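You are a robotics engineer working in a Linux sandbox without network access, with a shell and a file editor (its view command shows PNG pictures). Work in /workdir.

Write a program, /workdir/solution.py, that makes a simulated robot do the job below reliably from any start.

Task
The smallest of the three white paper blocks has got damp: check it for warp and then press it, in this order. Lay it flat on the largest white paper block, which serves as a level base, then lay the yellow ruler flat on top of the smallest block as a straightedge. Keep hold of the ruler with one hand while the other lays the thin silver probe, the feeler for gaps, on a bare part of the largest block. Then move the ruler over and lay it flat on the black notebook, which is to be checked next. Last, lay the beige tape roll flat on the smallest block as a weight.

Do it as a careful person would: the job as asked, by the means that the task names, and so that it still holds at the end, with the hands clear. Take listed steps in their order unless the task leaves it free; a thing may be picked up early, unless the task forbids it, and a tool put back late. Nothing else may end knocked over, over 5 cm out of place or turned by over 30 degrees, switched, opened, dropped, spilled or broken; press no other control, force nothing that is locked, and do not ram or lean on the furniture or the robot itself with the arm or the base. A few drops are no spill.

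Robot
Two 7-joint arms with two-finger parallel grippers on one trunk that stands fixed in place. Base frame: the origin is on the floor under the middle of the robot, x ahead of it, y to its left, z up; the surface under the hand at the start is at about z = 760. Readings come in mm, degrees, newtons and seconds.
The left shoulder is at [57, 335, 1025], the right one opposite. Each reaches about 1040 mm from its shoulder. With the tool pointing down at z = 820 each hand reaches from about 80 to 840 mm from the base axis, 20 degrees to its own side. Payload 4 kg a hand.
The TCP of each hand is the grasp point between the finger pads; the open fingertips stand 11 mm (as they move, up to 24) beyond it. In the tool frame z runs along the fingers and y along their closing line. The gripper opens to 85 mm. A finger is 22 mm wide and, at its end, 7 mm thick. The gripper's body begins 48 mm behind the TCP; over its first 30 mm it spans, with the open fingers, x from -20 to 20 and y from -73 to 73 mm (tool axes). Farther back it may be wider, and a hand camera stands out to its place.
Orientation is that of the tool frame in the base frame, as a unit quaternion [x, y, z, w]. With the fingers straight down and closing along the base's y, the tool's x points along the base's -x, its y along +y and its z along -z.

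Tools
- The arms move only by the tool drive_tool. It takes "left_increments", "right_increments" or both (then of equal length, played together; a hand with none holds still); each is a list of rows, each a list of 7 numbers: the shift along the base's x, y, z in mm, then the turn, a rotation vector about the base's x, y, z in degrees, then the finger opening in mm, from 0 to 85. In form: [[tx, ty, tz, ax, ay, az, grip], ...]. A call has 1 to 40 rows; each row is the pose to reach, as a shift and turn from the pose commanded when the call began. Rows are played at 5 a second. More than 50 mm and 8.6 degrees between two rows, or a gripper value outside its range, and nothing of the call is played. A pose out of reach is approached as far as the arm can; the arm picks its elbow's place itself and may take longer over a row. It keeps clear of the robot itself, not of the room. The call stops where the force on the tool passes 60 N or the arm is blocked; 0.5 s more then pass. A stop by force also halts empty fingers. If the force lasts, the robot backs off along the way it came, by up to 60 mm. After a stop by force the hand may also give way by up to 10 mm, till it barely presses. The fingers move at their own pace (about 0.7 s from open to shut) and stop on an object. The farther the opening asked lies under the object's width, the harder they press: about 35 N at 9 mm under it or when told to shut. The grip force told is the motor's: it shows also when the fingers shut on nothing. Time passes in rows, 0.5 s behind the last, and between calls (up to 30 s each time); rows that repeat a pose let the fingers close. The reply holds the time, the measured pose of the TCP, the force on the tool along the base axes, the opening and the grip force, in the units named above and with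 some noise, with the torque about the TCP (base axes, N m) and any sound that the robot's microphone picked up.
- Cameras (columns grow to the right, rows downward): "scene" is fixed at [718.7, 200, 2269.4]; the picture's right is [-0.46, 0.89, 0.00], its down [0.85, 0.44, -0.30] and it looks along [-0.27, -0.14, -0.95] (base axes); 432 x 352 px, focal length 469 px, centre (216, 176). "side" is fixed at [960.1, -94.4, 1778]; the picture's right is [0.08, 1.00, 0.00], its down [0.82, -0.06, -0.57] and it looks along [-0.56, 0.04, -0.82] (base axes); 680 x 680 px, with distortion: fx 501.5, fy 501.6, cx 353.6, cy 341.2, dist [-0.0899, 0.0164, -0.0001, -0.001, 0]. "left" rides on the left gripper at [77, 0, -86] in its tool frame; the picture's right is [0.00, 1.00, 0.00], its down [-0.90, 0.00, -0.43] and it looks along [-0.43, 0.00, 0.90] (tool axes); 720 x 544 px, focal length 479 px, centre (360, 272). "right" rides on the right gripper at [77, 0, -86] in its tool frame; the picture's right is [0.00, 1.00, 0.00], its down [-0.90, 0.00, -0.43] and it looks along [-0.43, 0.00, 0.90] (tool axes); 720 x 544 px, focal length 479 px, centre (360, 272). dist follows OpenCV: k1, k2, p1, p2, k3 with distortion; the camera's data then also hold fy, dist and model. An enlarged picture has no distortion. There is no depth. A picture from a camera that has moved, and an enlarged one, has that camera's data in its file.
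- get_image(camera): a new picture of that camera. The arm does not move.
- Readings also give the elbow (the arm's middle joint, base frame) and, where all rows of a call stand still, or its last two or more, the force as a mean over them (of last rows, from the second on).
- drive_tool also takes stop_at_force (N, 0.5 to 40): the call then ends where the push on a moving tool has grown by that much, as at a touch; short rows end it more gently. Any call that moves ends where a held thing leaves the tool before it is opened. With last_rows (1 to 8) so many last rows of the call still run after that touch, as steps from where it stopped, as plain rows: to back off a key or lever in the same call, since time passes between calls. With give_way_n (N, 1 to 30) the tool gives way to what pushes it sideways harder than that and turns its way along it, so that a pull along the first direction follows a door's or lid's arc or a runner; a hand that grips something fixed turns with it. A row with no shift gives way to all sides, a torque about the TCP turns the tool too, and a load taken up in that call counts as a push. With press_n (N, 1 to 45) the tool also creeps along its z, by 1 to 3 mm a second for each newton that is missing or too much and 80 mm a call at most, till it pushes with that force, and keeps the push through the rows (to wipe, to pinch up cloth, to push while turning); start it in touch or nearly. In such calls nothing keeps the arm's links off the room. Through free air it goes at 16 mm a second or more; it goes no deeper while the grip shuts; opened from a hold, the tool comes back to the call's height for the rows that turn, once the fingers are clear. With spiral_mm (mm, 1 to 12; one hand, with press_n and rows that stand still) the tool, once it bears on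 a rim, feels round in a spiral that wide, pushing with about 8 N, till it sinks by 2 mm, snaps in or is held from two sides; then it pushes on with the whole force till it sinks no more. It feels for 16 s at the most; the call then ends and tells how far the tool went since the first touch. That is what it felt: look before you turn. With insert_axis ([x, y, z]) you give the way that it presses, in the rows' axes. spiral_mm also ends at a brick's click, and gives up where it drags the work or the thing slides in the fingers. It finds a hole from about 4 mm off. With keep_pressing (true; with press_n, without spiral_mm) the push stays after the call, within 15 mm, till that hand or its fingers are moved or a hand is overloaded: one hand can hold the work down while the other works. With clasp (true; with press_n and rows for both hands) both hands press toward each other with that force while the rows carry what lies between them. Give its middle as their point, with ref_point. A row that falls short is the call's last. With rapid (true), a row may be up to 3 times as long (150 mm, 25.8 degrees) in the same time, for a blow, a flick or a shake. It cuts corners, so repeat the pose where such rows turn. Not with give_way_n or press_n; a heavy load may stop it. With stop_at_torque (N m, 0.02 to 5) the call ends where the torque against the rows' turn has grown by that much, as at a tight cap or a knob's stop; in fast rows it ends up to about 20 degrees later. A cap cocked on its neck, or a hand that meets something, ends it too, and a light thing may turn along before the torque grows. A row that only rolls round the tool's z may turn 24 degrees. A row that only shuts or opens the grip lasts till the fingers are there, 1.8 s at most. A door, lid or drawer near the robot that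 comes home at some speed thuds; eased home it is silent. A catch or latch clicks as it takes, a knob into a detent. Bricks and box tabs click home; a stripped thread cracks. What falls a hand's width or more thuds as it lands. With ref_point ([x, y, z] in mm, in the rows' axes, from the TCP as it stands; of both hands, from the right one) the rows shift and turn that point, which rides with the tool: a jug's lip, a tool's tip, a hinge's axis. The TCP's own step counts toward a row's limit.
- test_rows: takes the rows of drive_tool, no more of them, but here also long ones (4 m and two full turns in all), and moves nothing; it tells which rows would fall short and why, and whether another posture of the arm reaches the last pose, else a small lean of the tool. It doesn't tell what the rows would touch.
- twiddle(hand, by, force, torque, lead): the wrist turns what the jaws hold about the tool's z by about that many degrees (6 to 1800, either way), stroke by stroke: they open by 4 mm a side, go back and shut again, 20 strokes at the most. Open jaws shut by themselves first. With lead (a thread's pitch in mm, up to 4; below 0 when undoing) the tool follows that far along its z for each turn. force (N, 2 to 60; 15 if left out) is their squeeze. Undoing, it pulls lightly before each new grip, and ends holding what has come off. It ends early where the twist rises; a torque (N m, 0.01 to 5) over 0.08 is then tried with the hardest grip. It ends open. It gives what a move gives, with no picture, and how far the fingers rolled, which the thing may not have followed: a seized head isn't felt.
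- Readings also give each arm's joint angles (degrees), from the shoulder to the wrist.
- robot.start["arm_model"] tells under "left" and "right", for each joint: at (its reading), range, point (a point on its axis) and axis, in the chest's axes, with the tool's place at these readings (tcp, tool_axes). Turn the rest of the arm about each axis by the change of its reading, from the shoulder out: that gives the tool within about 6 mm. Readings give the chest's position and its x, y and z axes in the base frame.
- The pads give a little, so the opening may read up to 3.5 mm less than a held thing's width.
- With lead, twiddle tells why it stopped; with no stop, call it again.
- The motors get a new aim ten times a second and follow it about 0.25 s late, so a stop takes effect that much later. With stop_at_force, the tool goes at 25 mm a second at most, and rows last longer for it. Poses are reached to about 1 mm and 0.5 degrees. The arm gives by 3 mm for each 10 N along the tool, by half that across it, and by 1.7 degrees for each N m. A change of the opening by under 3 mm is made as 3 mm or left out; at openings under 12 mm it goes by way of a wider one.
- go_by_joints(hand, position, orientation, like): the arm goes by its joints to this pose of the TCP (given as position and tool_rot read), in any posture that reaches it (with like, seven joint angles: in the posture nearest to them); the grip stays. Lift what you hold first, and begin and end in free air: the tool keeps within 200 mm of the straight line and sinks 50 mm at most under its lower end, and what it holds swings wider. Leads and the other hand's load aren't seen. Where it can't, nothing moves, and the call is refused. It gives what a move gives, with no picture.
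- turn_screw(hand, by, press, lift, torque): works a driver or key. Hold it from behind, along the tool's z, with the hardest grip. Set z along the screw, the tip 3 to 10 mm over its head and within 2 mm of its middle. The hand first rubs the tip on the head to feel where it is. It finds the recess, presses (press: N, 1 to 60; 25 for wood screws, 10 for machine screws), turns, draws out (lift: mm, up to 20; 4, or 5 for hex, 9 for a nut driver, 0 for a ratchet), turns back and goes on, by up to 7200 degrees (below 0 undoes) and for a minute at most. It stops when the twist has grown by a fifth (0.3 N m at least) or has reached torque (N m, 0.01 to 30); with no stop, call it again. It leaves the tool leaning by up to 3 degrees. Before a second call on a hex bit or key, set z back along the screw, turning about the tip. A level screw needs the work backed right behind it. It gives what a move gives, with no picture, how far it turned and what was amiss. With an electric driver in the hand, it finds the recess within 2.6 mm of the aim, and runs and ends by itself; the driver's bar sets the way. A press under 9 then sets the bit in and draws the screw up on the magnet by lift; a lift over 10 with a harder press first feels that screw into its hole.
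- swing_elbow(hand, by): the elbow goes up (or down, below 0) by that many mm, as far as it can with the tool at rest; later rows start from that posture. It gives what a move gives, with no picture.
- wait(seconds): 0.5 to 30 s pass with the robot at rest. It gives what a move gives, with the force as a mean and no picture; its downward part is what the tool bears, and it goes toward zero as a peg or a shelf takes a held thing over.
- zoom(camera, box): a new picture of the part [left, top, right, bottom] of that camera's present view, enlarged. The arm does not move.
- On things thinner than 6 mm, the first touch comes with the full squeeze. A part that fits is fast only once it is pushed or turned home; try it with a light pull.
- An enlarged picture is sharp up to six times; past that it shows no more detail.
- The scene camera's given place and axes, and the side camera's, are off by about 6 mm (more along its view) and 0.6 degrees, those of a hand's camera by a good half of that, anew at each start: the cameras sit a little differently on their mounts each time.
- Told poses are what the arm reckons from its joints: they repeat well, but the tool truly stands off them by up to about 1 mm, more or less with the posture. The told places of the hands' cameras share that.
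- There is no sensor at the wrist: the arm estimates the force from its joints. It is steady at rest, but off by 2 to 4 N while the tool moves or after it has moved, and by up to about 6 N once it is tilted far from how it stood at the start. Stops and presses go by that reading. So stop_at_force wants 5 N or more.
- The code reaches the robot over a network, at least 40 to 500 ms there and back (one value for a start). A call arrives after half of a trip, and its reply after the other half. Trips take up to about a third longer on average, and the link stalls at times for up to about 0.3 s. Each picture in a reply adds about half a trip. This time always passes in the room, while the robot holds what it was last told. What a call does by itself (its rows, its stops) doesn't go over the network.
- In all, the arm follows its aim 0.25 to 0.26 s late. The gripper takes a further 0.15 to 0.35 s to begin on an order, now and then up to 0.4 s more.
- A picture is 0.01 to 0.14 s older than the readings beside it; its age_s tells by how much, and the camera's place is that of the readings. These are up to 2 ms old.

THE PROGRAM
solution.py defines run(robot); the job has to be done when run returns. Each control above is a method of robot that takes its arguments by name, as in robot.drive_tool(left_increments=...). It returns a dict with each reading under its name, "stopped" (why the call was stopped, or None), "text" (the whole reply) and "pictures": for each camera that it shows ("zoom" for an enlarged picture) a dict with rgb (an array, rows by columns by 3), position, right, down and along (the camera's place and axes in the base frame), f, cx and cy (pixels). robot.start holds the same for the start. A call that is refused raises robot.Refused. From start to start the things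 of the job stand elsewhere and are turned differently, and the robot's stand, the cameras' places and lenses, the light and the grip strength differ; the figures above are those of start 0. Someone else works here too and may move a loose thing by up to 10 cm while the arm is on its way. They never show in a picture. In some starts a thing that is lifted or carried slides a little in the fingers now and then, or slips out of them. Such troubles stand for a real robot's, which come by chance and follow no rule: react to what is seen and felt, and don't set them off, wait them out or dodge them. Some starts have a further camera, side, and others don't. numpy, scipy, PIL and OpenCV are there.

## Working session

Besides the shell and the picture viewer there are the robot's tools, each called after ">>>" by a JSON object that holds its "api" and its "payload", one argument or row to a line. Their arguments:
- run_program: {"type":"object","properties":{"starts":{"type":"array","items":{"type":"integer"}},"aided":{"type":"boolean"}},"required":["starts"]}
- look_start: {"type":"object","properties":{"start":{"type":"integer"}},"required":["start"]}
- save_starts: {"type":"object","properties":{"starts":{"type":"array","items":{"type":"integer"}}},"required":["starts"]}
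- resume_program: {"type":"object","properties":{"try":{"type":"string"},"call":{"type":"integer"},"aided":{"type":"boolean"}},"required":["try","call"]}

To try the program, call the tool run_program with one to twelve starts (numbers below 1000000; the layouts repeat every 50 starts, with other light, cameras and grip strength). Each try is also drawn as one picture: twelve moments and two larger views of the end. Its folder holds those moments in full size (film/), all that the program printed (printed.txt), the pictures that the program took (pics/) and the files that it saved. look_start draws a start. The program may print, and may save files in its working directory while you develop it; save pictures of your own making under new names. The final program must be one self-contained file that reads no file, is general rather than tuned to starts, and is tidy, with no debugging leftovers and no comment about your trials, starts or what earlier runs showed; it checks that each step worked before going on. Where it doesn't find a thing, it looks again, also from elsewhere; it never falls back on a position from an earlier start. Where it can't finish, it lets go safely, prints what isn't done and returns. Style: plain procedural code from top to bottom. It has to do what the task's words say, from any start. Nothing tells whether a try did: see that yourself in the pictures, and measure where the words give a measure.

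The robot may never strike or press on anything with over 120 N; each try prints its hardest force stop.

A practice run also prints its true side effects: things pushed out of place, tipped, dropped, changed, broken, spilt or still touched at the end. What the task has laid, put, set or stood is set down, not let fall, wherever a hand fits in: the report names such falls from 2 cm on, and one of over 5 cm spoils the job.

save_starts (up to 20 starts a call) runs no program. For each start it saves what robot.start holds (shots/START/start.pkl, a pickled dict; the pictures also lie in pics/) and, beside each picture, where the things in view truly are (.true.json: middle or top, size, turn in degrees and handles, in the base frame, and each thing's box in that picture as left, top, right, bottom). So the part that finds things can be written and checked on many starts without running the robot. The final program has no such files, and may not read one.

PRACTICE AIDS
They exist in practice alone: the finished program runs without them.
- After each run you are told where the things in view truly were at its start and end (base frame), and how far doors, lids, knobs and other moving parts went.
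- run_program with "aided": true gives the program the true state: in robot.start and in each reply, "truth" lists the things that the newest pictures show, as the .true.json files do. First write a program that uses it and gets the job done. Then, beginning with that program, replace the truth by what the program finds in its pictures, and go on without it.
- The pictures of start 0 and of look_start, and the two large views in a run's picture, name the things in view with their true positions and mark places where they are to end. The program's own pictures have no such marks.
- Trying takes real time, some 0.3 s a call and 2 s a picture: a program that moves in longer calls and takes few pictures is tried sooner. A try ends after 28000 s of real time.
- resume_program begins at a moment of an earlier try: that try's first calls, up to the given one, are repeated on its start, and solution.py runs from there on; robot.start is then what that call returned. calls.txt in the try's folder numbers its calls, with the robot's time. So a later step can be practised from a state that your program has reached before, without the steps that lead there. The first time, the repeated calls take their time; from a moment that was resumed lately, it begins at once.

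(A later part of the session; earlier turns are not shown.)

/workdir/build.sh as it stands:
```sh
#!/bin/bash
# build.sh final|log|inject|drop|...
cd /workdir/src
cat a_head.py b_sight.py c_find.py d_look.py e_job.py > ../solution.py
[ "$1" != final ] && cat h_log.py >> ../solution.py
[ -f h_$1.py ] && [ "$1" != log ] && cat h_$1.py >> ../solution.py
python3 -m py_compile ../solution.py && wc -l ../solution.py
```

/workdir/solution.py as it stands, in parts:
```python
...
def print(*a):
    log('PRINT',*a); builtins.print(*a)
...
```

```bash
cd /workdir && cat src/b_sight.py src/d_look.py; sed -n 175,205p src/e_job.py
```

```text
# ---------------------------------------------------------------- pictures

def camera_frame(view):
    """The camera's place and axes, after its measured mounting error."""
    turn = Rotation.from_rotvec(view.mount[3:], degrees=True).as_matrix()
    return view.origin + view.mount[:3] @ view.axes, turn.T @ view.axes


def project(view, points):
    origin, axes = camera_frame(view)
    seen = (np.asarray(points, float) - origin) @ axes.T
    return view.centre + view.focal * seen[..., :2] / np.maximum(seen[..., 2:], 1.0)


def unproject(view, pixels, z):
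    """Base x and y of pixels that show points at height z."""
    origin, axes = camera_frame(view)
    rays = at_height((pixels - view.centre) / view.focal, 1.0) @ axes
    return origin[:2] + rays[:, :2] * ((z - origin[2]) / rays[:, 2])[:, None]


def cover(mask, view, points, value):
    """Fill the part of a picture that the body with these corners covers."""
    pixels = np.clip(project(view, points), -5000, 5000).astype(np.int32)
    cv2.fillConvexPoly(mask, cv2.convexHull(pixels), value)


def box_corners(x, y, z):
    return np.stack(np.meshgrid(x, y, z), axis=-1).reshape(-1, 3).astype(float)


def hide_robot(job, view):
    """Mark the parts of a picture that fingers, loads and the other arm may cover."""
    for hand in SIDE:
        tcp, tool = position(job, hand), rotation(job, hand)
        inner, tip = gap(job, hand) / 2 - 5.0, tip_length(gap(job, hand))
        parts = []
        for side in (-1, 1):
            parts.append(box_corners([-17, 18], side * np.array([inner, inner + 25]), [tip - 50, tip + 2]))
            parts.append(box_corners([-20, 20], side * np.array([inner, 78]), [-60, tip - 42]))
        if job.held[hand] in ("ruler", "probe"):
            half = SIZE[job.held[hand]][1] / 2 + 5.0
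            parts.append(box_corners([-170, 120], [-half, half], [tip - 6, tip]))
        if hand != view.hand:
            parts.append(box_corners([-55, 95], [-60, 60], [-HAND_LENGTH - 50, -60]))
        for part in parts:
            cover(view.clear, view, tcp + tool.apply(part), 0.0)
    for name in {"small block", "tape"} & set(job.held.values()):
        cover(view.clear, view, solid(name, job.places[name], grow=5.0), 0.0)


def take_view(job, hand):
    picture = job.robot.get_image(camera=hand)["pictures"][hand]
    rgb = cv2.GaussianBlur(np.asarray(picture["rgb"], np.float32), (0, 0), 0.8)
    view = SimpleNamespace(
        hand=hand, rgb=rgb, clear=np.ones(rgb.shape[:2], np.float32), mount=job.mount[hand],
        origin=np.array(picture["position"], float), focal=picture["f"],
        axes=np.array([picture["right"], picture["down"], picture["along"]], float),
        centre=np.array([picture["cx"], picture["cy"]]) - 0.5, likeness={})
    hide_robot(job, view)
    return view


def sample(image, pixels):
    return cv2.remap(image, pixels.astype(np.float32), None, cv2.INTER_LINEAR)


def grid(box, cell):
    x, y = np.arange(box[0], box[1], cell), np.arange(box[2], box[3], cell)
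    return np.stack(np.meshgrid(x, y, indexing="ij"), axis=-1)


def ramp(value, zero, one):
    return np.clip((value - zero) / (one - zero), 0.0, 1.0)


def matness(rgb):
    """How much each pixel looks like the teal desk mat, lit or in shadow."""
    red, green, blue = np.moveaxis(rgb, -1, 0)
    return ramp((np.minimum(green, blue * 1.3) - red) / (green + red + 12.0), 0.1, 0.22)


# ------------------------------------------------------- the map of the desk

def map_cells(points):
    """Columns and rows of base points in the desk's map, which has a cell a millimetre."""
    return (np.asarray(points) - [MAP_BOX[0], MAP_BOX[2]])[..., ::-1]


def paint(cells, name, place, value, grow=0.0):
    corners = map_cells(to_base(place, footprint(name, grow)))
    cv2.fillConvexPoly(cells, np.round(corners).astype(np.int32), value)
    if name == "tape" and value:
        centre = np.round(map_cells(place[:2])).astype(int).tolist()
        cv2.circle(cells, centre, int(SIZE[name][0] / 2 - TAPE_WALL), 0, -1)


def bare_mat(job, views):
    """Which cells of the map the views show, past the job's things, and which of them as bare mat."""
    cells = at_height(grid(MAP_BOX, 1.0), TABLE + 2.0)
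    shown, bare = np.zeros((2, *cells.shape[:2]), bool)
    for view in views:
        clear = view.clear.copy()
        for name, place in job.places.items():
            cover(clear, view, solid(name, place, grow=3.0), 0.0)
        pixels = project(view, cells)
        in_view = sample(clear, pixels) > 0.99
        shown |= in_view
        bare |= in_view & (sample(matness(view.rgb), pixels) > 0.5)
    return shown, bare


def outline_desk(job, views):
    """Keep the extent of the mat: the flush rim and the floor beyond it are in no one's way."""
    bare = cv2.morphologyEx(bare_mat(job, views)[1].astype(np.uint8), cv2.MORPH_OPEN, np.ones((15, 15), np.uint8))
    if bare.mean() < 0.05:
        raise RuntimeError("the desk is not to be seen")
    mat = cv2.fillConvexPoly(np.zeros_like(bare), cv2.convexHull(cv2.findNonZero(bare)), 1)
    inland = cv2.distanceTransform(mat, cv2.DIST_L2, 5)
    job.mat = (inland > 8.0).astype(np.uint8)
    job.safe_spots = grid(MAP_BOX, 10.0)[inland[::10, ::10] > DESK_MARGIN]


def over_desk(job, point):
    """The spot nearest to a point from which a load that slips would stay on the desk."""
    return job.safe_spots[np.argmin(np.linalg.norm(job.safe_spots - point, axis=1))]


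def update_map(job, views):
    """Note where the views show clutter: whatever is neither mat nor one of the job's things."""
    shown, bare = bare_mat(job, views)
    job.clutter[shown] = ~bare[shown]
    for name, place in job.places.items():
        paint(job.clutter, name, place, 0, grow=4.0 + 0.5 * SIZE[name][2])


def room_around(job, name, z):
    """Each map cell's distance from the nearest thing, the named one aside, that stands higher than z."""
    taken = cv2.morphologyEx(job.clutter & job.mat, cv2.MORPH_OPEN, np.ones((3, 3), np.uint8))
    for other, place in job.places.items():
        if other != name and other not in job.held.values() and top_of(job, other) > z + 1.0:
            paint(taken, other, place, 1, grow=SPIRAL * (other == "notebook"))
    for snag in job.snags:
        cv2.circle(taken, np.round(map_cells(snag)).astype(int).tolist(), 5, 1, -1)
    return cv2.distanceTransform(1 - taken, cv2.DIST_L2, 5) - cv2.distanceTransform(taken, cv2.DIST_L2, 5)


def clearance(room, points):
    columns, rows = np.round(map_cells(points)).astype(int).T
    return room[np.clip(rows, 0, room.shape[0] - 1), np.clip(columns, 0, room.shape[1] - 1)].min()


def note_snag(job, name, grip):
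    """The fingers met something beside a thing: keep them off the spot where they had the least room."""
    room, points = room_around(job, name, job.places[name][3]), to_base(job.places[name], grip.fingers)
    tightest = min(points, key=lambda point: clearance(room, point))
    if clearance(room, tightest) < 10.0:
        job.snags.append(tightest)


def rule_out(job, name, grip):
    """A grip has failed again: keep the fingers off both its spots, so that the next try goes another way."""
    job.snags += [finger.mean(axis=0) for finger in np.split(to_base(job.places[name], grip.fingers), 2)]


# ----------------------------------------------------------------- looking

def lookout_pose(hand, point, turn=0.0, height=LOOKOUT):
    """A pose from which the hand's camera has this point of the table in the clear part of its view."""
    yaw = bearing(point - SHOULDER[hand][:2]) + SIDE[hand] * (10.0 + turn)
    pose = (at_height(point - (0.3 * height - 77.0) * heading(yaw), TABLE + height - 86.0), yaw, 0.0)
    outward = heading(bearing(pose[0][:2] - SHOULDER[hand][:2]))
    for _ in range(40):
        if not in_reach(hand, pose):
            pose[0][:2] -= 10.0 * outward * np.sign(np.linalg.norm(pose[0][:2] - SHOULDER[hand][:2]) - 300.0)
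    return pose


def survey(job, hands, farther=0.0):
    """Views of the whole near part of the desk, from the hands named."""
    views = []
    job.grip.update(dict.fromkeys(hands, OPEN))
    for x, y, height, yaw in ((380, 150, 370, -10), (470, 150, 140, 30), (480, 190, 370, 90), (380, 520, 370, 25)):
        travel(job, {hand: (np.array([x + farther, y * SIDE[hand], TABLE + height]), yaw * SIDE[hand], 0.0) for hand in hands})
        views += [take_view(job, hand) for hand in hands]
    return views


def find(job, hand, name):
    """Look for a thing from high up: where it should be, then from other sides, then all over the desk."""
    job.grip[hand] = OPEN
    last, views = job.places[name][:2] if name in job.places else job.hunch[name], []
    for shift, turn, height in ((0.0, 0.0, LOOKOUT), (0.0, 80.0, LOOKOUT), (-70.0, 30.0, 300.0), (70.0, 0.0, 300.0)):
        travel(job, {hand: lookout_pose(hand, last + [shift, 0.0], turn, height)})
        views.append(take_view(job, hand))
        if recognise(job, name, views[-1:], last) or (len(views) > 1 and recognise(job, name, views, last)):
            update_map(job, views)
            return
    hands = [other for other in SIDE if not holds(job, other)]
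    views = survey(job, hands, farther=70.0)
    if not recognise(job, name, views):
        raise RuntimeError(f"the {name} is not to be found")
    update_map(job, views)
    for other in hands:
        park(job, other)


def shift_load(job, hand, point):
    """Bring the middle of the load over a point, at carrying height."""
    if job.held[hand] == "small block":
        place = job.places["small block"]
        clasp_move(job, at_height(point - place[:2], CLASP_CARRY - place[3]))
    else:
        travel(job, {hand: carry_pose(job, hand, point, job.yaw[hand])})


def find_under_load(job, hand, name):
    """Look for a thing from several places, without taking the load higher than it may fall."""
    hands = list(SIDE) if job.held[hand] == "small block" else [hand]
    last, views = job.places[name][:2], []
    frame = np.array([*last, job.yaw[hand]])
    for shift in ((90, -50), (90, 50), (0, 80), (-70, 50), (-70, -50), (0, -80), (0, 0)):
        shift_load(job, hand, over_desk(job, to_base(frame, shift)))
        if not holds(job, hand):
            break
        views += [take_view(job, looking) for looking in hands]
        if recognise(job, name, views, last, in_part=True):
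            return True
    return False


def still_there(job, name, *hands):
    """Take a close look from where the hands stand: is the thing where it was?"""
    return confirm(job, name, [take_view(job, hand) for hand in hands])


def locate(job, hand, *names):
    """Look down on things where they should be, the lowest first, and search for any that is not there."""
    job.grip[hand] = OPEN
    travel(job, {hand: lookout_pose(hand, np.mean([job.places[name][:2] for name in names], axis=0), height=380.0)})
    views = [take_view(job, hand)]
    for name in names:
        if not confirm(job, name, views, least_seen=0.3):
            find(job, hand, name)
        if try_pinch(job, hand, name, grip):
            return
        if misses:
            rule_out(job, name, grip)
        job.grip[hand] = max(job.grip[hand], grip_width(name) + 8.0)
        move(job, {hand: at_level(job, hand, max(HOVER, tip_height(job, hand)))}, step=15.0)
    raise RuntimeError(f"the {name} could not be picked up")


def carry_pose(job, hand, point, yaw, lean=0.0):
    """The pose that carries the middle of the hand's load over a point."""
    seat = job.seat[hand]
    tips = at_height(point - to_base(np.array([0.0, 0.0, yaw]), seat[:2]), carry_level(job, hand))
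    return tips - attitude(yaw, lean).apply([0.0, 0.0, tip_length(gap(job, hand))]), yaw, lean


def set_down(job, hand):
    """Lower the load, if there is one, on to whatever is under it, and let go."""
    if holds(job, hand):
        touch_down(job, hand, TABLE)
        holds(job, hand)
        let_go(job, hand)


def held_by_end(job, hand):
    return abs(job.seat[hand][0]) > END_GRIP


def lower_on(job, hand, base):
    """Lower the load till it rests on the base. A ruler held by its end would tip unfelt, so that goes by height."""
    expected = top_of(job, base) - job.seat[hand][3]
```

```bash
cd /workdir && cat src/c_find.py
```

```text
# ------------------------------------------------------- recognising things

def disc(view, radius):
    """A round kernel that has about this radius on the table."""
    width = 2 * max(1, int(radius * view.focal / (view.origin[2] - TABLE))) + 1
    return cv2.getStructuringElement(cv2.MORPH_ELLIPSE, (width, width))


def thin_ridges(job, view):
    """Narrow streaks: those lighter than their ground, and on the paper of a block the darker ones too."""
    darkest = view.rgb.min(axis=-1)
    shade, narrow = np.log(darkest + 8.0), disc(view, 4.5)
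    lighter = shade - np.log(cv2.medianBlur(darkest.astype(np.uint8), len(disc(view, 11.0))) + 8.5)
    streaks = np.maximum(cv2.morphologyEx(shade, cv2.MORPH_TOPHAT, narrow), cv2.morphologyEx(shade, cv2.MORPH_BLACKHAT, narrow))
    streaks = cv2.morphologyEx(cv2.morphologyEx(streaks, cv2.MORPH_CLOSE, narrow), cv2.MORPH_TOPHAT, disc(view, 7.0))
    paper = np.zeros_like(darkest)
    for block in {"large block", "small block"} & set(job.places):
        cover(paper, view, solid(block, job.places[block], grow=-5.0)[4:], 1.0)
    return 6.0 * np.tanh(np.maximum(lighter / 1.5, streaks * paper / 0.12))


def likeness(job, view, name):
    """A picture that is high on the named thing and drops at its rim. One unit is a faint edge."""
    kind = name.split()[-1]
    if kind not in view.likeness:
        red, green, blue = np.moveaxis(view.rgb, -1, 0)
        darkest, brightest = view.rgb.min(axis=-1), view.rgb.max(axis=-1)
        if kind == "block":
            value = darkest / 2.5
        elif kind == "ruler":
            value = ((red + green) / 2 - blue) / 20.0
        elif kind == "tape":
            value = 30.0 * (red - blue) / (red + blue + 30.0)
        elif kind == "notebook":
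            level = np.maximum(red, green)      # blue is left out: the cover has a bluish sheen
            value = 5.0 * ramp((level - darkest) / (level + 12.0), 0.42, 0.15) * ramp(brightest, 150.0, 100.0)
            value = cv2.morphologyEx(value, cv2.MORPH_OPEN, disc(view, 2.5))
        else:
            value = thin_ridges(job, view)
        view.likeness[kind] = value.astype(np.float32)
    return view.likeness[kind]


def hide_rim(mask, view, name, place, outside, inside):
    """Take a band along a thing's rim, with its side faces, out of a mask."""
    rest = np.ones_like(mask)
    cover(rest, view, solid(name, place, grow=outside), 0.0)
    cover(rest, view, solid(name, place, grow=-inside)[4:], 1.0)
    mask *= rest


def telling(job, view, name, z):
    """The parts of a picture in which other known things neither hide nor mimic a thing lying at height z."""
    clear = view.clear.copy()
    if name == "small block" and z > TABLE + 5.0:
        hide_rim(clear, view, "large block", job.places["large block"], 15.0, 2.5)
    if name == "probe" and z > TABLE + 5.0 and "small block" in job.places:
        hide_rim(clear, view, "small block", job.places["small block"], 4.0, 5.0)
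    for other, place in job.places.items():
        if name in RESTS_ON[other] and place[3] > z + 2.0 and other not in job.held.values():
            cover(clear, view, solid(other, place, grow=1.0), 0.0)
    return clear


def rim(name):
    """Points round a thing's outline and their outward normals, in its own axes."""
    u, v = SIZE[name][0] / 2, SIZE[name][1] / 2
    if name == "tape":
        normals = heading(np.arange(0.0, 360.0, 6.0)).T
        return np.vstack([u * normals, (u - TAPE_WALL) * normals[::2]]), np.vstack([normals, -normals[::2]])
    lines = []
    for side in (-1, 1):
        if name == "probe":
            lines += [((4 - u, side * v), (u - 12, side * v), (0, side)),
                      ((u + 6, side), (u + NEEDLE - 5, side), (0, side)), ((-u, -1), (-u, 1), (-1, 0))]
        else:
            lines += [((6 - u, side * v), (u - 6, side * v), (0, side)), ((side * u, 6 - v), (side * u, v - 6), (side, 0))]
    points = [np.linspace(start, end, int(np.linalg.norm(np.subtract(end, start)) / 5) + 2) for start, end, _ in lines]
    normals = [np.tile(line[2], (len(part), 1)) for line, part in zip(lines, points)]
    return np.vstack(points), np.vstack(normals).astype(float)


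def outline_height(name):
    return SIZE[name][2] / (1 if name.endswith("block") else 2)


def find_edges(job, view, name, place, reach):
    """Look across each point of the rim for the edge that lies within reach of it."""
    own_points, own_normals = rim(name)
    points, normals = to_base(place, own_points), to_base(place, own_normals) - place[:2]
    z = np.full(len(points), place[3] + outline_height(name))
    if name in ("tape", "ruler", "notebook"):
        z = place[3] + SIZE[name][2] * (np.sum(normals * (view.origin[:2] - points), axis=1) < 0.0)
    offsets = np.arange(-reach - 2.0, reach + 2.1, 0.5)
    lattice = (points[:, None, None] + offsets[:, None, None] * normals[:, None, None]
               + np.linspace(-4.0, 4.0, 7)[:, None] * (normals @ [[0, 1], [-1, 0]])[:, None, None])
    pixels = project(view, at_height(lattice, z[:, None, None])).reshape(len(points), -1, 2)
    profile = sample(likeness(job, view, name), pixels).reshape(lattice.shape[:3]).mean(axis=2)
    drop = (profile[:, :-4] + profile[:, 1:-3] - profile[:, 3:-1] - profile[:, 4:])[:, 1:-1] / 2
    offsets = offsets[3:-3]
    appeal = np.log1p(np.maximum(drop, 0.0)) * np.exp(-0.5 * (offsets / reach) ** 2)
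    peak = np.pad((drop[:, 1:-1] > drop[:, :-2]) & (drop[:, 1:-1] >= drop[:, 2:]), ((0, 0), (1, 1)))
    best = np.clip(np.argmax(appeal * peak, axis=1), 1, len(offsets) - 2)
    before, top, after = (drop[np.arange(len(points)), best + step] for step in (-1, 0, 1))
    offset = offsets[best] + np.clip(0.25 * (after - before) / np.maximum(2 * top - before - after, 1e-6), -0.3, 0.3)
    shown = sample(telling(job, view, name, place[3]), pixels).min(axis=1) > 0.99
    found = shown & (top > 0.8) & peak.any(axis=1)
    return SimpleNamespace(view=view, shown=shown, found=found, offset=offset, z=z[found],
                           pixels=project(view, at_height(points + offset[:, None] * normals, z))[found],
                           points=own_points[found], normals=own_normals[found])


def misfit(edges, place):
    """How far each edge that was found lies outside the rim of a thing at this place."""
    seen = to_thing(place, unproject(edges.view, edges.pixels, edges.z))
    return np.sum((seen - edges.points) * edges.normals, axis=1)


def fit_place(job, name, views, guess, reaches=(8.0, 4.0, 3.0)):
    """Settle a guess on the edges in the views, and tell how well they bear it out.

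    seen is the share of the rim that is in view, agree the share of that on which an edge lies,
    worst the same for the poorest side, and pinned whether edges fix the thing along both its axes.
    """
    place, leeway = np.array(guess, float), np.array([30.0, 30.0, 20.0, 1.8])
    for reach in reaches:
        place[3] = support_under(job, name, place)
        edges = [find_edges(job, view, name, place, reach) for view in views]

        def residuals(change):
            moved, swell = place + [*change[:3], 0.0], change[3]
            return np.concatenate([misfit(part, moved) - swell for part in edges] + [0.3 * change[:3], [swell] * 3])

        change = least_squares(residuals, np.zeros(4), bounds=(-leeway, leeway), loss="cauchy", f_scale=reach / 4, max_nfev=30).x
        place[:3] += change[:3] * [1.0, 1.0, name != "tape"]
    slack, normals = SLACK.get(name, 1.8), rim(name)[1]
    edges = [find_edges(job, view, name, place, slack + 3.0) for view in views]
    shown = sum(part.shown * 1.0 for part in edges)
    strays = change[3] + patch(-CAMERA_PLAY, CAMERA_PLAY, -CAMERA_PLAY, CAMERA_PLAY, step=1.0) @ normals.T
    agree = sum(max(part.found / (1.0 + ((part.offset - strays) / slack) ** 4), key=np.sum) for part in edges)
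    sides = [side for side in (normals @ heading(np.arange(0, 360, 90)) > 0.7).T if shown[side].sum() >= 4]
    return SimpleNamespace(place=place, seen=np.mean(shown > 0), agree=agree.sum() / max(shown.sum(), 1.0),
                           worst=min([1.0] + [agree[side].sum() / shown[side].sum() for side in sides]),
                           pinned=(np.minimum(agree, 1.0) @ normals ** 2).min() > 5.0)


def contrast(image, shown, blur):
    """Where an image stands above or under its surroundings, from -1 to 1."""
    around = cv2.GaussianBlur(image * shown, (0, 0), blur) / (cv2.GaussianBlur(shown, (0, 0), blur) + 1e-6)
    return np.tanh(image - around) * shown


def template(name, angle, cell, blur):
    """The contrast that the thing alone would give, turned by angle."""
    length, width, _ = SIZE[name]
    turned = np.array([0.0, 0.0, angle])
    size = cell * np.ceil(np.abs(to_base(turned, footprint(name))).max(axis=0) / cell + 2 * blur)
    u, v = np.moveaxis(to_thing(turned, grid((-size[0], size[0] + 0.1, -size[1], size[1] + 0.1), cell)), -1, 0)
    outside = np.maximum(np.abs(u) - length / 2, np.abs(v) - width / 2)
    if name == "tape":
        outside = np.abs(np.hypot(u, v) - (width - TAPE_WALL) / 2) - TAPE_WALL / 2
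    if name == "probe":
        outside = np.minimum(outside, np.maximum(np.abs(u - (length + NEEDLE) / 2) - NEEDLE / 2, np.abs(v) - 1.0))
    inside = ramp(outside, cell / 2, -cell / 2).astype(np.float32)
    return inside - cv2.GaussianBlur(inside, (0, 0), blur)


def likely_places(job, name, views, cell, count, near=None, turned=True):
    """The places, near a point or anywhere, where the views laid flat on the desk look most like the thing."""
    span = SIZE[name][0] / 2 + STRAY + 55.0
    box = MAP_BOX if near is None else (near[0] - span, near[0] + span, near[1] - span, near[1] + span)
    cells, blur = grid(box, cell), 2.5
    z = job.places[name][3] if name in job.places else TABLE
    pixels = [project(view, at_height(cells, z + outline_height(name))) for view in views]
    shown = [(sample(telling(job, view, name, z), part) > 0.99).astype(np.float32) for view, part in zip(views, pixels)]
    picture = sum(contrast(sample(likeness(job, view, name), part), mask, blur) for view, part, mask in zip(views, pixels, shown))
    picture, seen = picture / np.maximum(sum(shown), 1.0), np.minimum(sum(shown), 1.0)
    angles = (0.0, {"tape": 1.0, "probe": 360.0}.get(name, 180.0)) if turned else job.places[name][2] + [-12.0, 12.0]
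    best, best_angle = np.full((2, *cells.shape[:2]), -1.0)
    for angle in np.arange(*angles, 250.0 * cell / max(SIZE[name][0], 140.0)):
        kernel = template(name, angle, cell, blur)
        weight = cv2.filter2D(seen, -1, np.abs(kernel), borderType=cv2.BORDER_CONSTANT) + 0.4 * np.abs(kernel).sum()
        score = cv2.filter2D(picture, -1, kernel, borderType=cv2.BORDER_CONSTANT) / weight
        best_angle[score > best] = angle
        best = np.maximum(best, score)
    if near is None:
        best[cv2.dilate(sample(job.mat, map_cells(cells)), np.ones((int(50 / cell),) * 2)) == 0] = -1.0
    else:
        best[np.linalg.norm(cells - near, axis=-1) > STRAY] = -1.0
    places = []
    for _ in range(count):
        top = np.unravel_index(np.argmax(best), best.shape)
        places.append(np.array([*cells[top], best_angle[top], z]))
        best[np.linalg.norm(cells - cells[top], axis=-1) < 20.0] = -1.0
    return places


def convincing(job, name, fit):
    """Whether enough of the rim agrees. Less is asked where edges are faint, after false alarms,
    and of a thing that has slipped from the hand and may lie askew.
    """
    faint = name == "tape" or (name in ("small block", "probe") and fit.place[3] > TABLE)
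    bar = max(0.45, (0.62 if faint else 0.8) - 0.12 * job.leniency[name])
    return fit.agree > bar and fit.worst > bar - 0.58


def could_be_probe(views, place):
    """Whether a streak is light and colourless, unlike a pencil or a brush, and lies where the right hand works."""
    handle = at_height(to_base(place, patch(-42.0, 34.0, -1.5, 1.5, step=2.0)), place[3] + 5.0)[None]
    colours = np.vstack([sample(view.rgb, project(view, handle))[sample(view.clear, project(view, handle)) > 0.99]
                         for view in views])
    if not len(colours) or not in_reach("right", (at_height(place[:2], CARRY), 0.0, 0.0)):
        return False
    darkest, brightest = colours.min(axis=1), colours.max(axis=1)
    return np.median(darkest) > 60.0 and np.median((brightest - darkest) / (brightest + 12.0)) < 0.24


def recognise(job, name, views, near=None, in_part=False):
    """Search the views for a thing, near a point or all over the desk, and note its place.

    With in_part a corner of it is enough, provided that it has hardly turned.
    """
    guesses = likely_places(job, name, views, 1.5 if name == "probe" else 2.5, 8, near, turned=not in_part)
    fits = [fit_place(job, name, views, guess) for guess in guesses]
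    for fit in fits:
        if name == "probe" and not could_be_probe(views, fit.place):
            fit.agree /= 4.0
    fit = max(fits, key=lambda fit: fit.agree ** 2 * min(fit.seen, 0.4 + fit.seen / 2))
    job.hunch[name] = fit.place[:2]
    known = job.places.get(name)
    unmoved = known is not None and np.linalg.norm(fit.place[:2] - known[:2]) < 6.0
    job.leniency[name] += unmoved and fit.seen > 0.1
    enough = fit.pinned if in_part else fit.seen > (0.35 if name in FLAT and known is not None and near is not None else 0.75)
    if enough and convincing(job, name, fit):
        job.places[name] = fit.place
        return True
    return False


def confirm(job, name, views, least_seen=0.0):
    """Whether the views, which may show only part of a thing, bear out its place. Refines that place."""
    fit = fit_place(job, name, views, job.places[name])
    if fit.seen < least_seen or not convincing(job, name, fit):
        return False
    job.places[name] = fit.place
    return True


def sightings(job, name, views):
    """A thing's rough place and its edges, fitted to each view alone, in the views that show it well."""
    options = []
    for guess in likely_places(job, name, views, 4.0, 3):
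        fits = [(view, fit_place(job, name, [view], guess, (14.0, 8.0, 4.0, 3.0))) for view in views]
        options.append([(view, fit) for view, fit in fits if fit.seen > 0.35 and fit.agree > 0.75])
    merits = [max([0.0] + [fit.seen * fit.agree for _, fit in option]) for option in options]
    if max(merits) < 0.7:
        return None, []
    option = options[int(np.argmax(merits))]
    return option[0][1].place, [find_edges(job, view, name, fit.place, 3.0) for view, fit in option]


def calibrate(job, views):
    """Measure how each hand's camera sits on its mount, from things that are seen from several sides."""
    seen = [sightings(job, name, views) for name in ("large block", "small block", "ruler", "tape")]
    seen = [(place, parts) for place, parts in seen if parts]
    spread = np.tile([1.5, 1.5, 1.5, 0.15, 0.15, 0.15], 2)

    def misfits(values):
        job.mount["left"][:], job.mount["right"][:] = values[:6], values[6:12]
        return np.concatenate([[]] + [misfit(edges, place + [*change[:3], 0.0]) - change[3]
                                      for (place, parts), change in zip(seen, values[12:].reshape(-1, 4)) for edges in parts])

    def residuals(values, weights):
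        return np.concatenate([weights * misfits(values), values[:12] / spread, 0.01 * values[12:]])

    values, weights = np.zeros(12 + 4 * len(seen)), 1.0
    for tolerance in (4.0, 3.0, 2.0, 1.5, 1.0, 1.0, 1.0):
        values = least_squares(residuals, values, args=(weights,), method="lm", max_nfev=3 * len(values)).x
        weights = 1.0 / (1.0 + (misfits(values) / tolerance) ** 2)
```

```bash
cd /workdir && ./build.sh final && cp solution.py old/final_v2.py && grep -n -i -E "open\(|pickle|truth|debug|DEV|log\(|trial|start ?[0-9]|TODO|imwrite|\.save" solution.py; python3 -m pyflakes solution.py 2>&1 | head; awk '{ if (length($0) > 135) print FILENAME": "FNR": "length($0) }' solution.py; python3 - <<'E'
import ast,re
src=open('/workdir/solution.py').read()
t=ast.parse(src)
names=[n.name for n in t.body if isinstance(n,ast.FunctionDef)]+[x.id for n in t.body if isinstance(n,ast.Assign) for x in n.targets]
print('unused:',[n for n in names if len(re.findall(r'\b'+n+r'\b',src))<2])
E
grep -n "#" solution.py | cut -c1-170
```

```text
1401 ../solution.py
511:    shade, narrow = np.log(darkest + 8.0), disc(view, 4.5)
512:    lighter = shade - np.log(cv2.medianBlur(darkest.astype(np.uint8), len(disc(view, 11.0))) + 8.5)
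python3.13: No module named pyflakes
unused: ['run']
18:ARM_SPAN = (245.0, 725.0)    # shoulder to wrist, nearly folded and nearly stretched
19:ARM_POSTURE = [-10.0, 25.0, -45.0, 85.0, 20.0, 80.0, 140.0]      # elbow up and out, wrist unwound
20:HAND_LENGTH = 309.0      # wrist to TCP
23:# Length, width and height. The probe's are those of its handle.
32:NEEDLE = 44.0            # the probe's thin end, ahead of its handle
34:SPIRAL = 7.0             # how far the notebook's rings stand out
38:SLACK = {"notebook": 4.0, "tape": 2.5, "probe": 2.3, "ruler": 2.5}      # how far a ragged or raised rim may stray
39:STRAY = 130.0            # how far from its last place a thing is sought at first
40:CAMERA_PLAY = 2.0        # how far one view may be off against the others
42:HOVER = TABLE + 65.0     # fingertip height for the last look at a thing
43:CARRY = TABLE + 36.0     # fingertip height with a load: just over all that lies about
45:TAPE_CARRY = CARRY + 12.0        # the roll may slide down in the fingers
46:LOOKOUT = 430.0          # camera height over the table for a wide view
47:DESK_MARGIN = 55.0       # how far inside the mat a load stays, lest it slip and reach the floor
48:END_GRIP = 45.0          # a grip farther than this from the middle is no longer over the base
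53:MAP_BOX = (150.0, 850.0, -780.0, 860.0)      # x from, x to, y from, y to
56:# ---------------------------------------------------------------- geometry
154:# ------------------------------------------------------------------ motion
335:# ---------------------------------------------------------------- pictures
417:# ------------------------------------------------------- the map of the desk
500:# ------------------------------------------------------- recognising things
534:            level = np.maximum(red, green)      # blue is left out: the cover has a bluish sheen
781:# ----------------------------------------------------------------- looking
862:# -------------------------------------------------------- choosing the grips
987:# ------------------------------------------------------ carrying in one hand
1098:# ---------------------------------------------------------- where things go
1158:# --------------------------------------------------- carrying in both hands
1235:# ---------------------------------------------------------------- the steps
```

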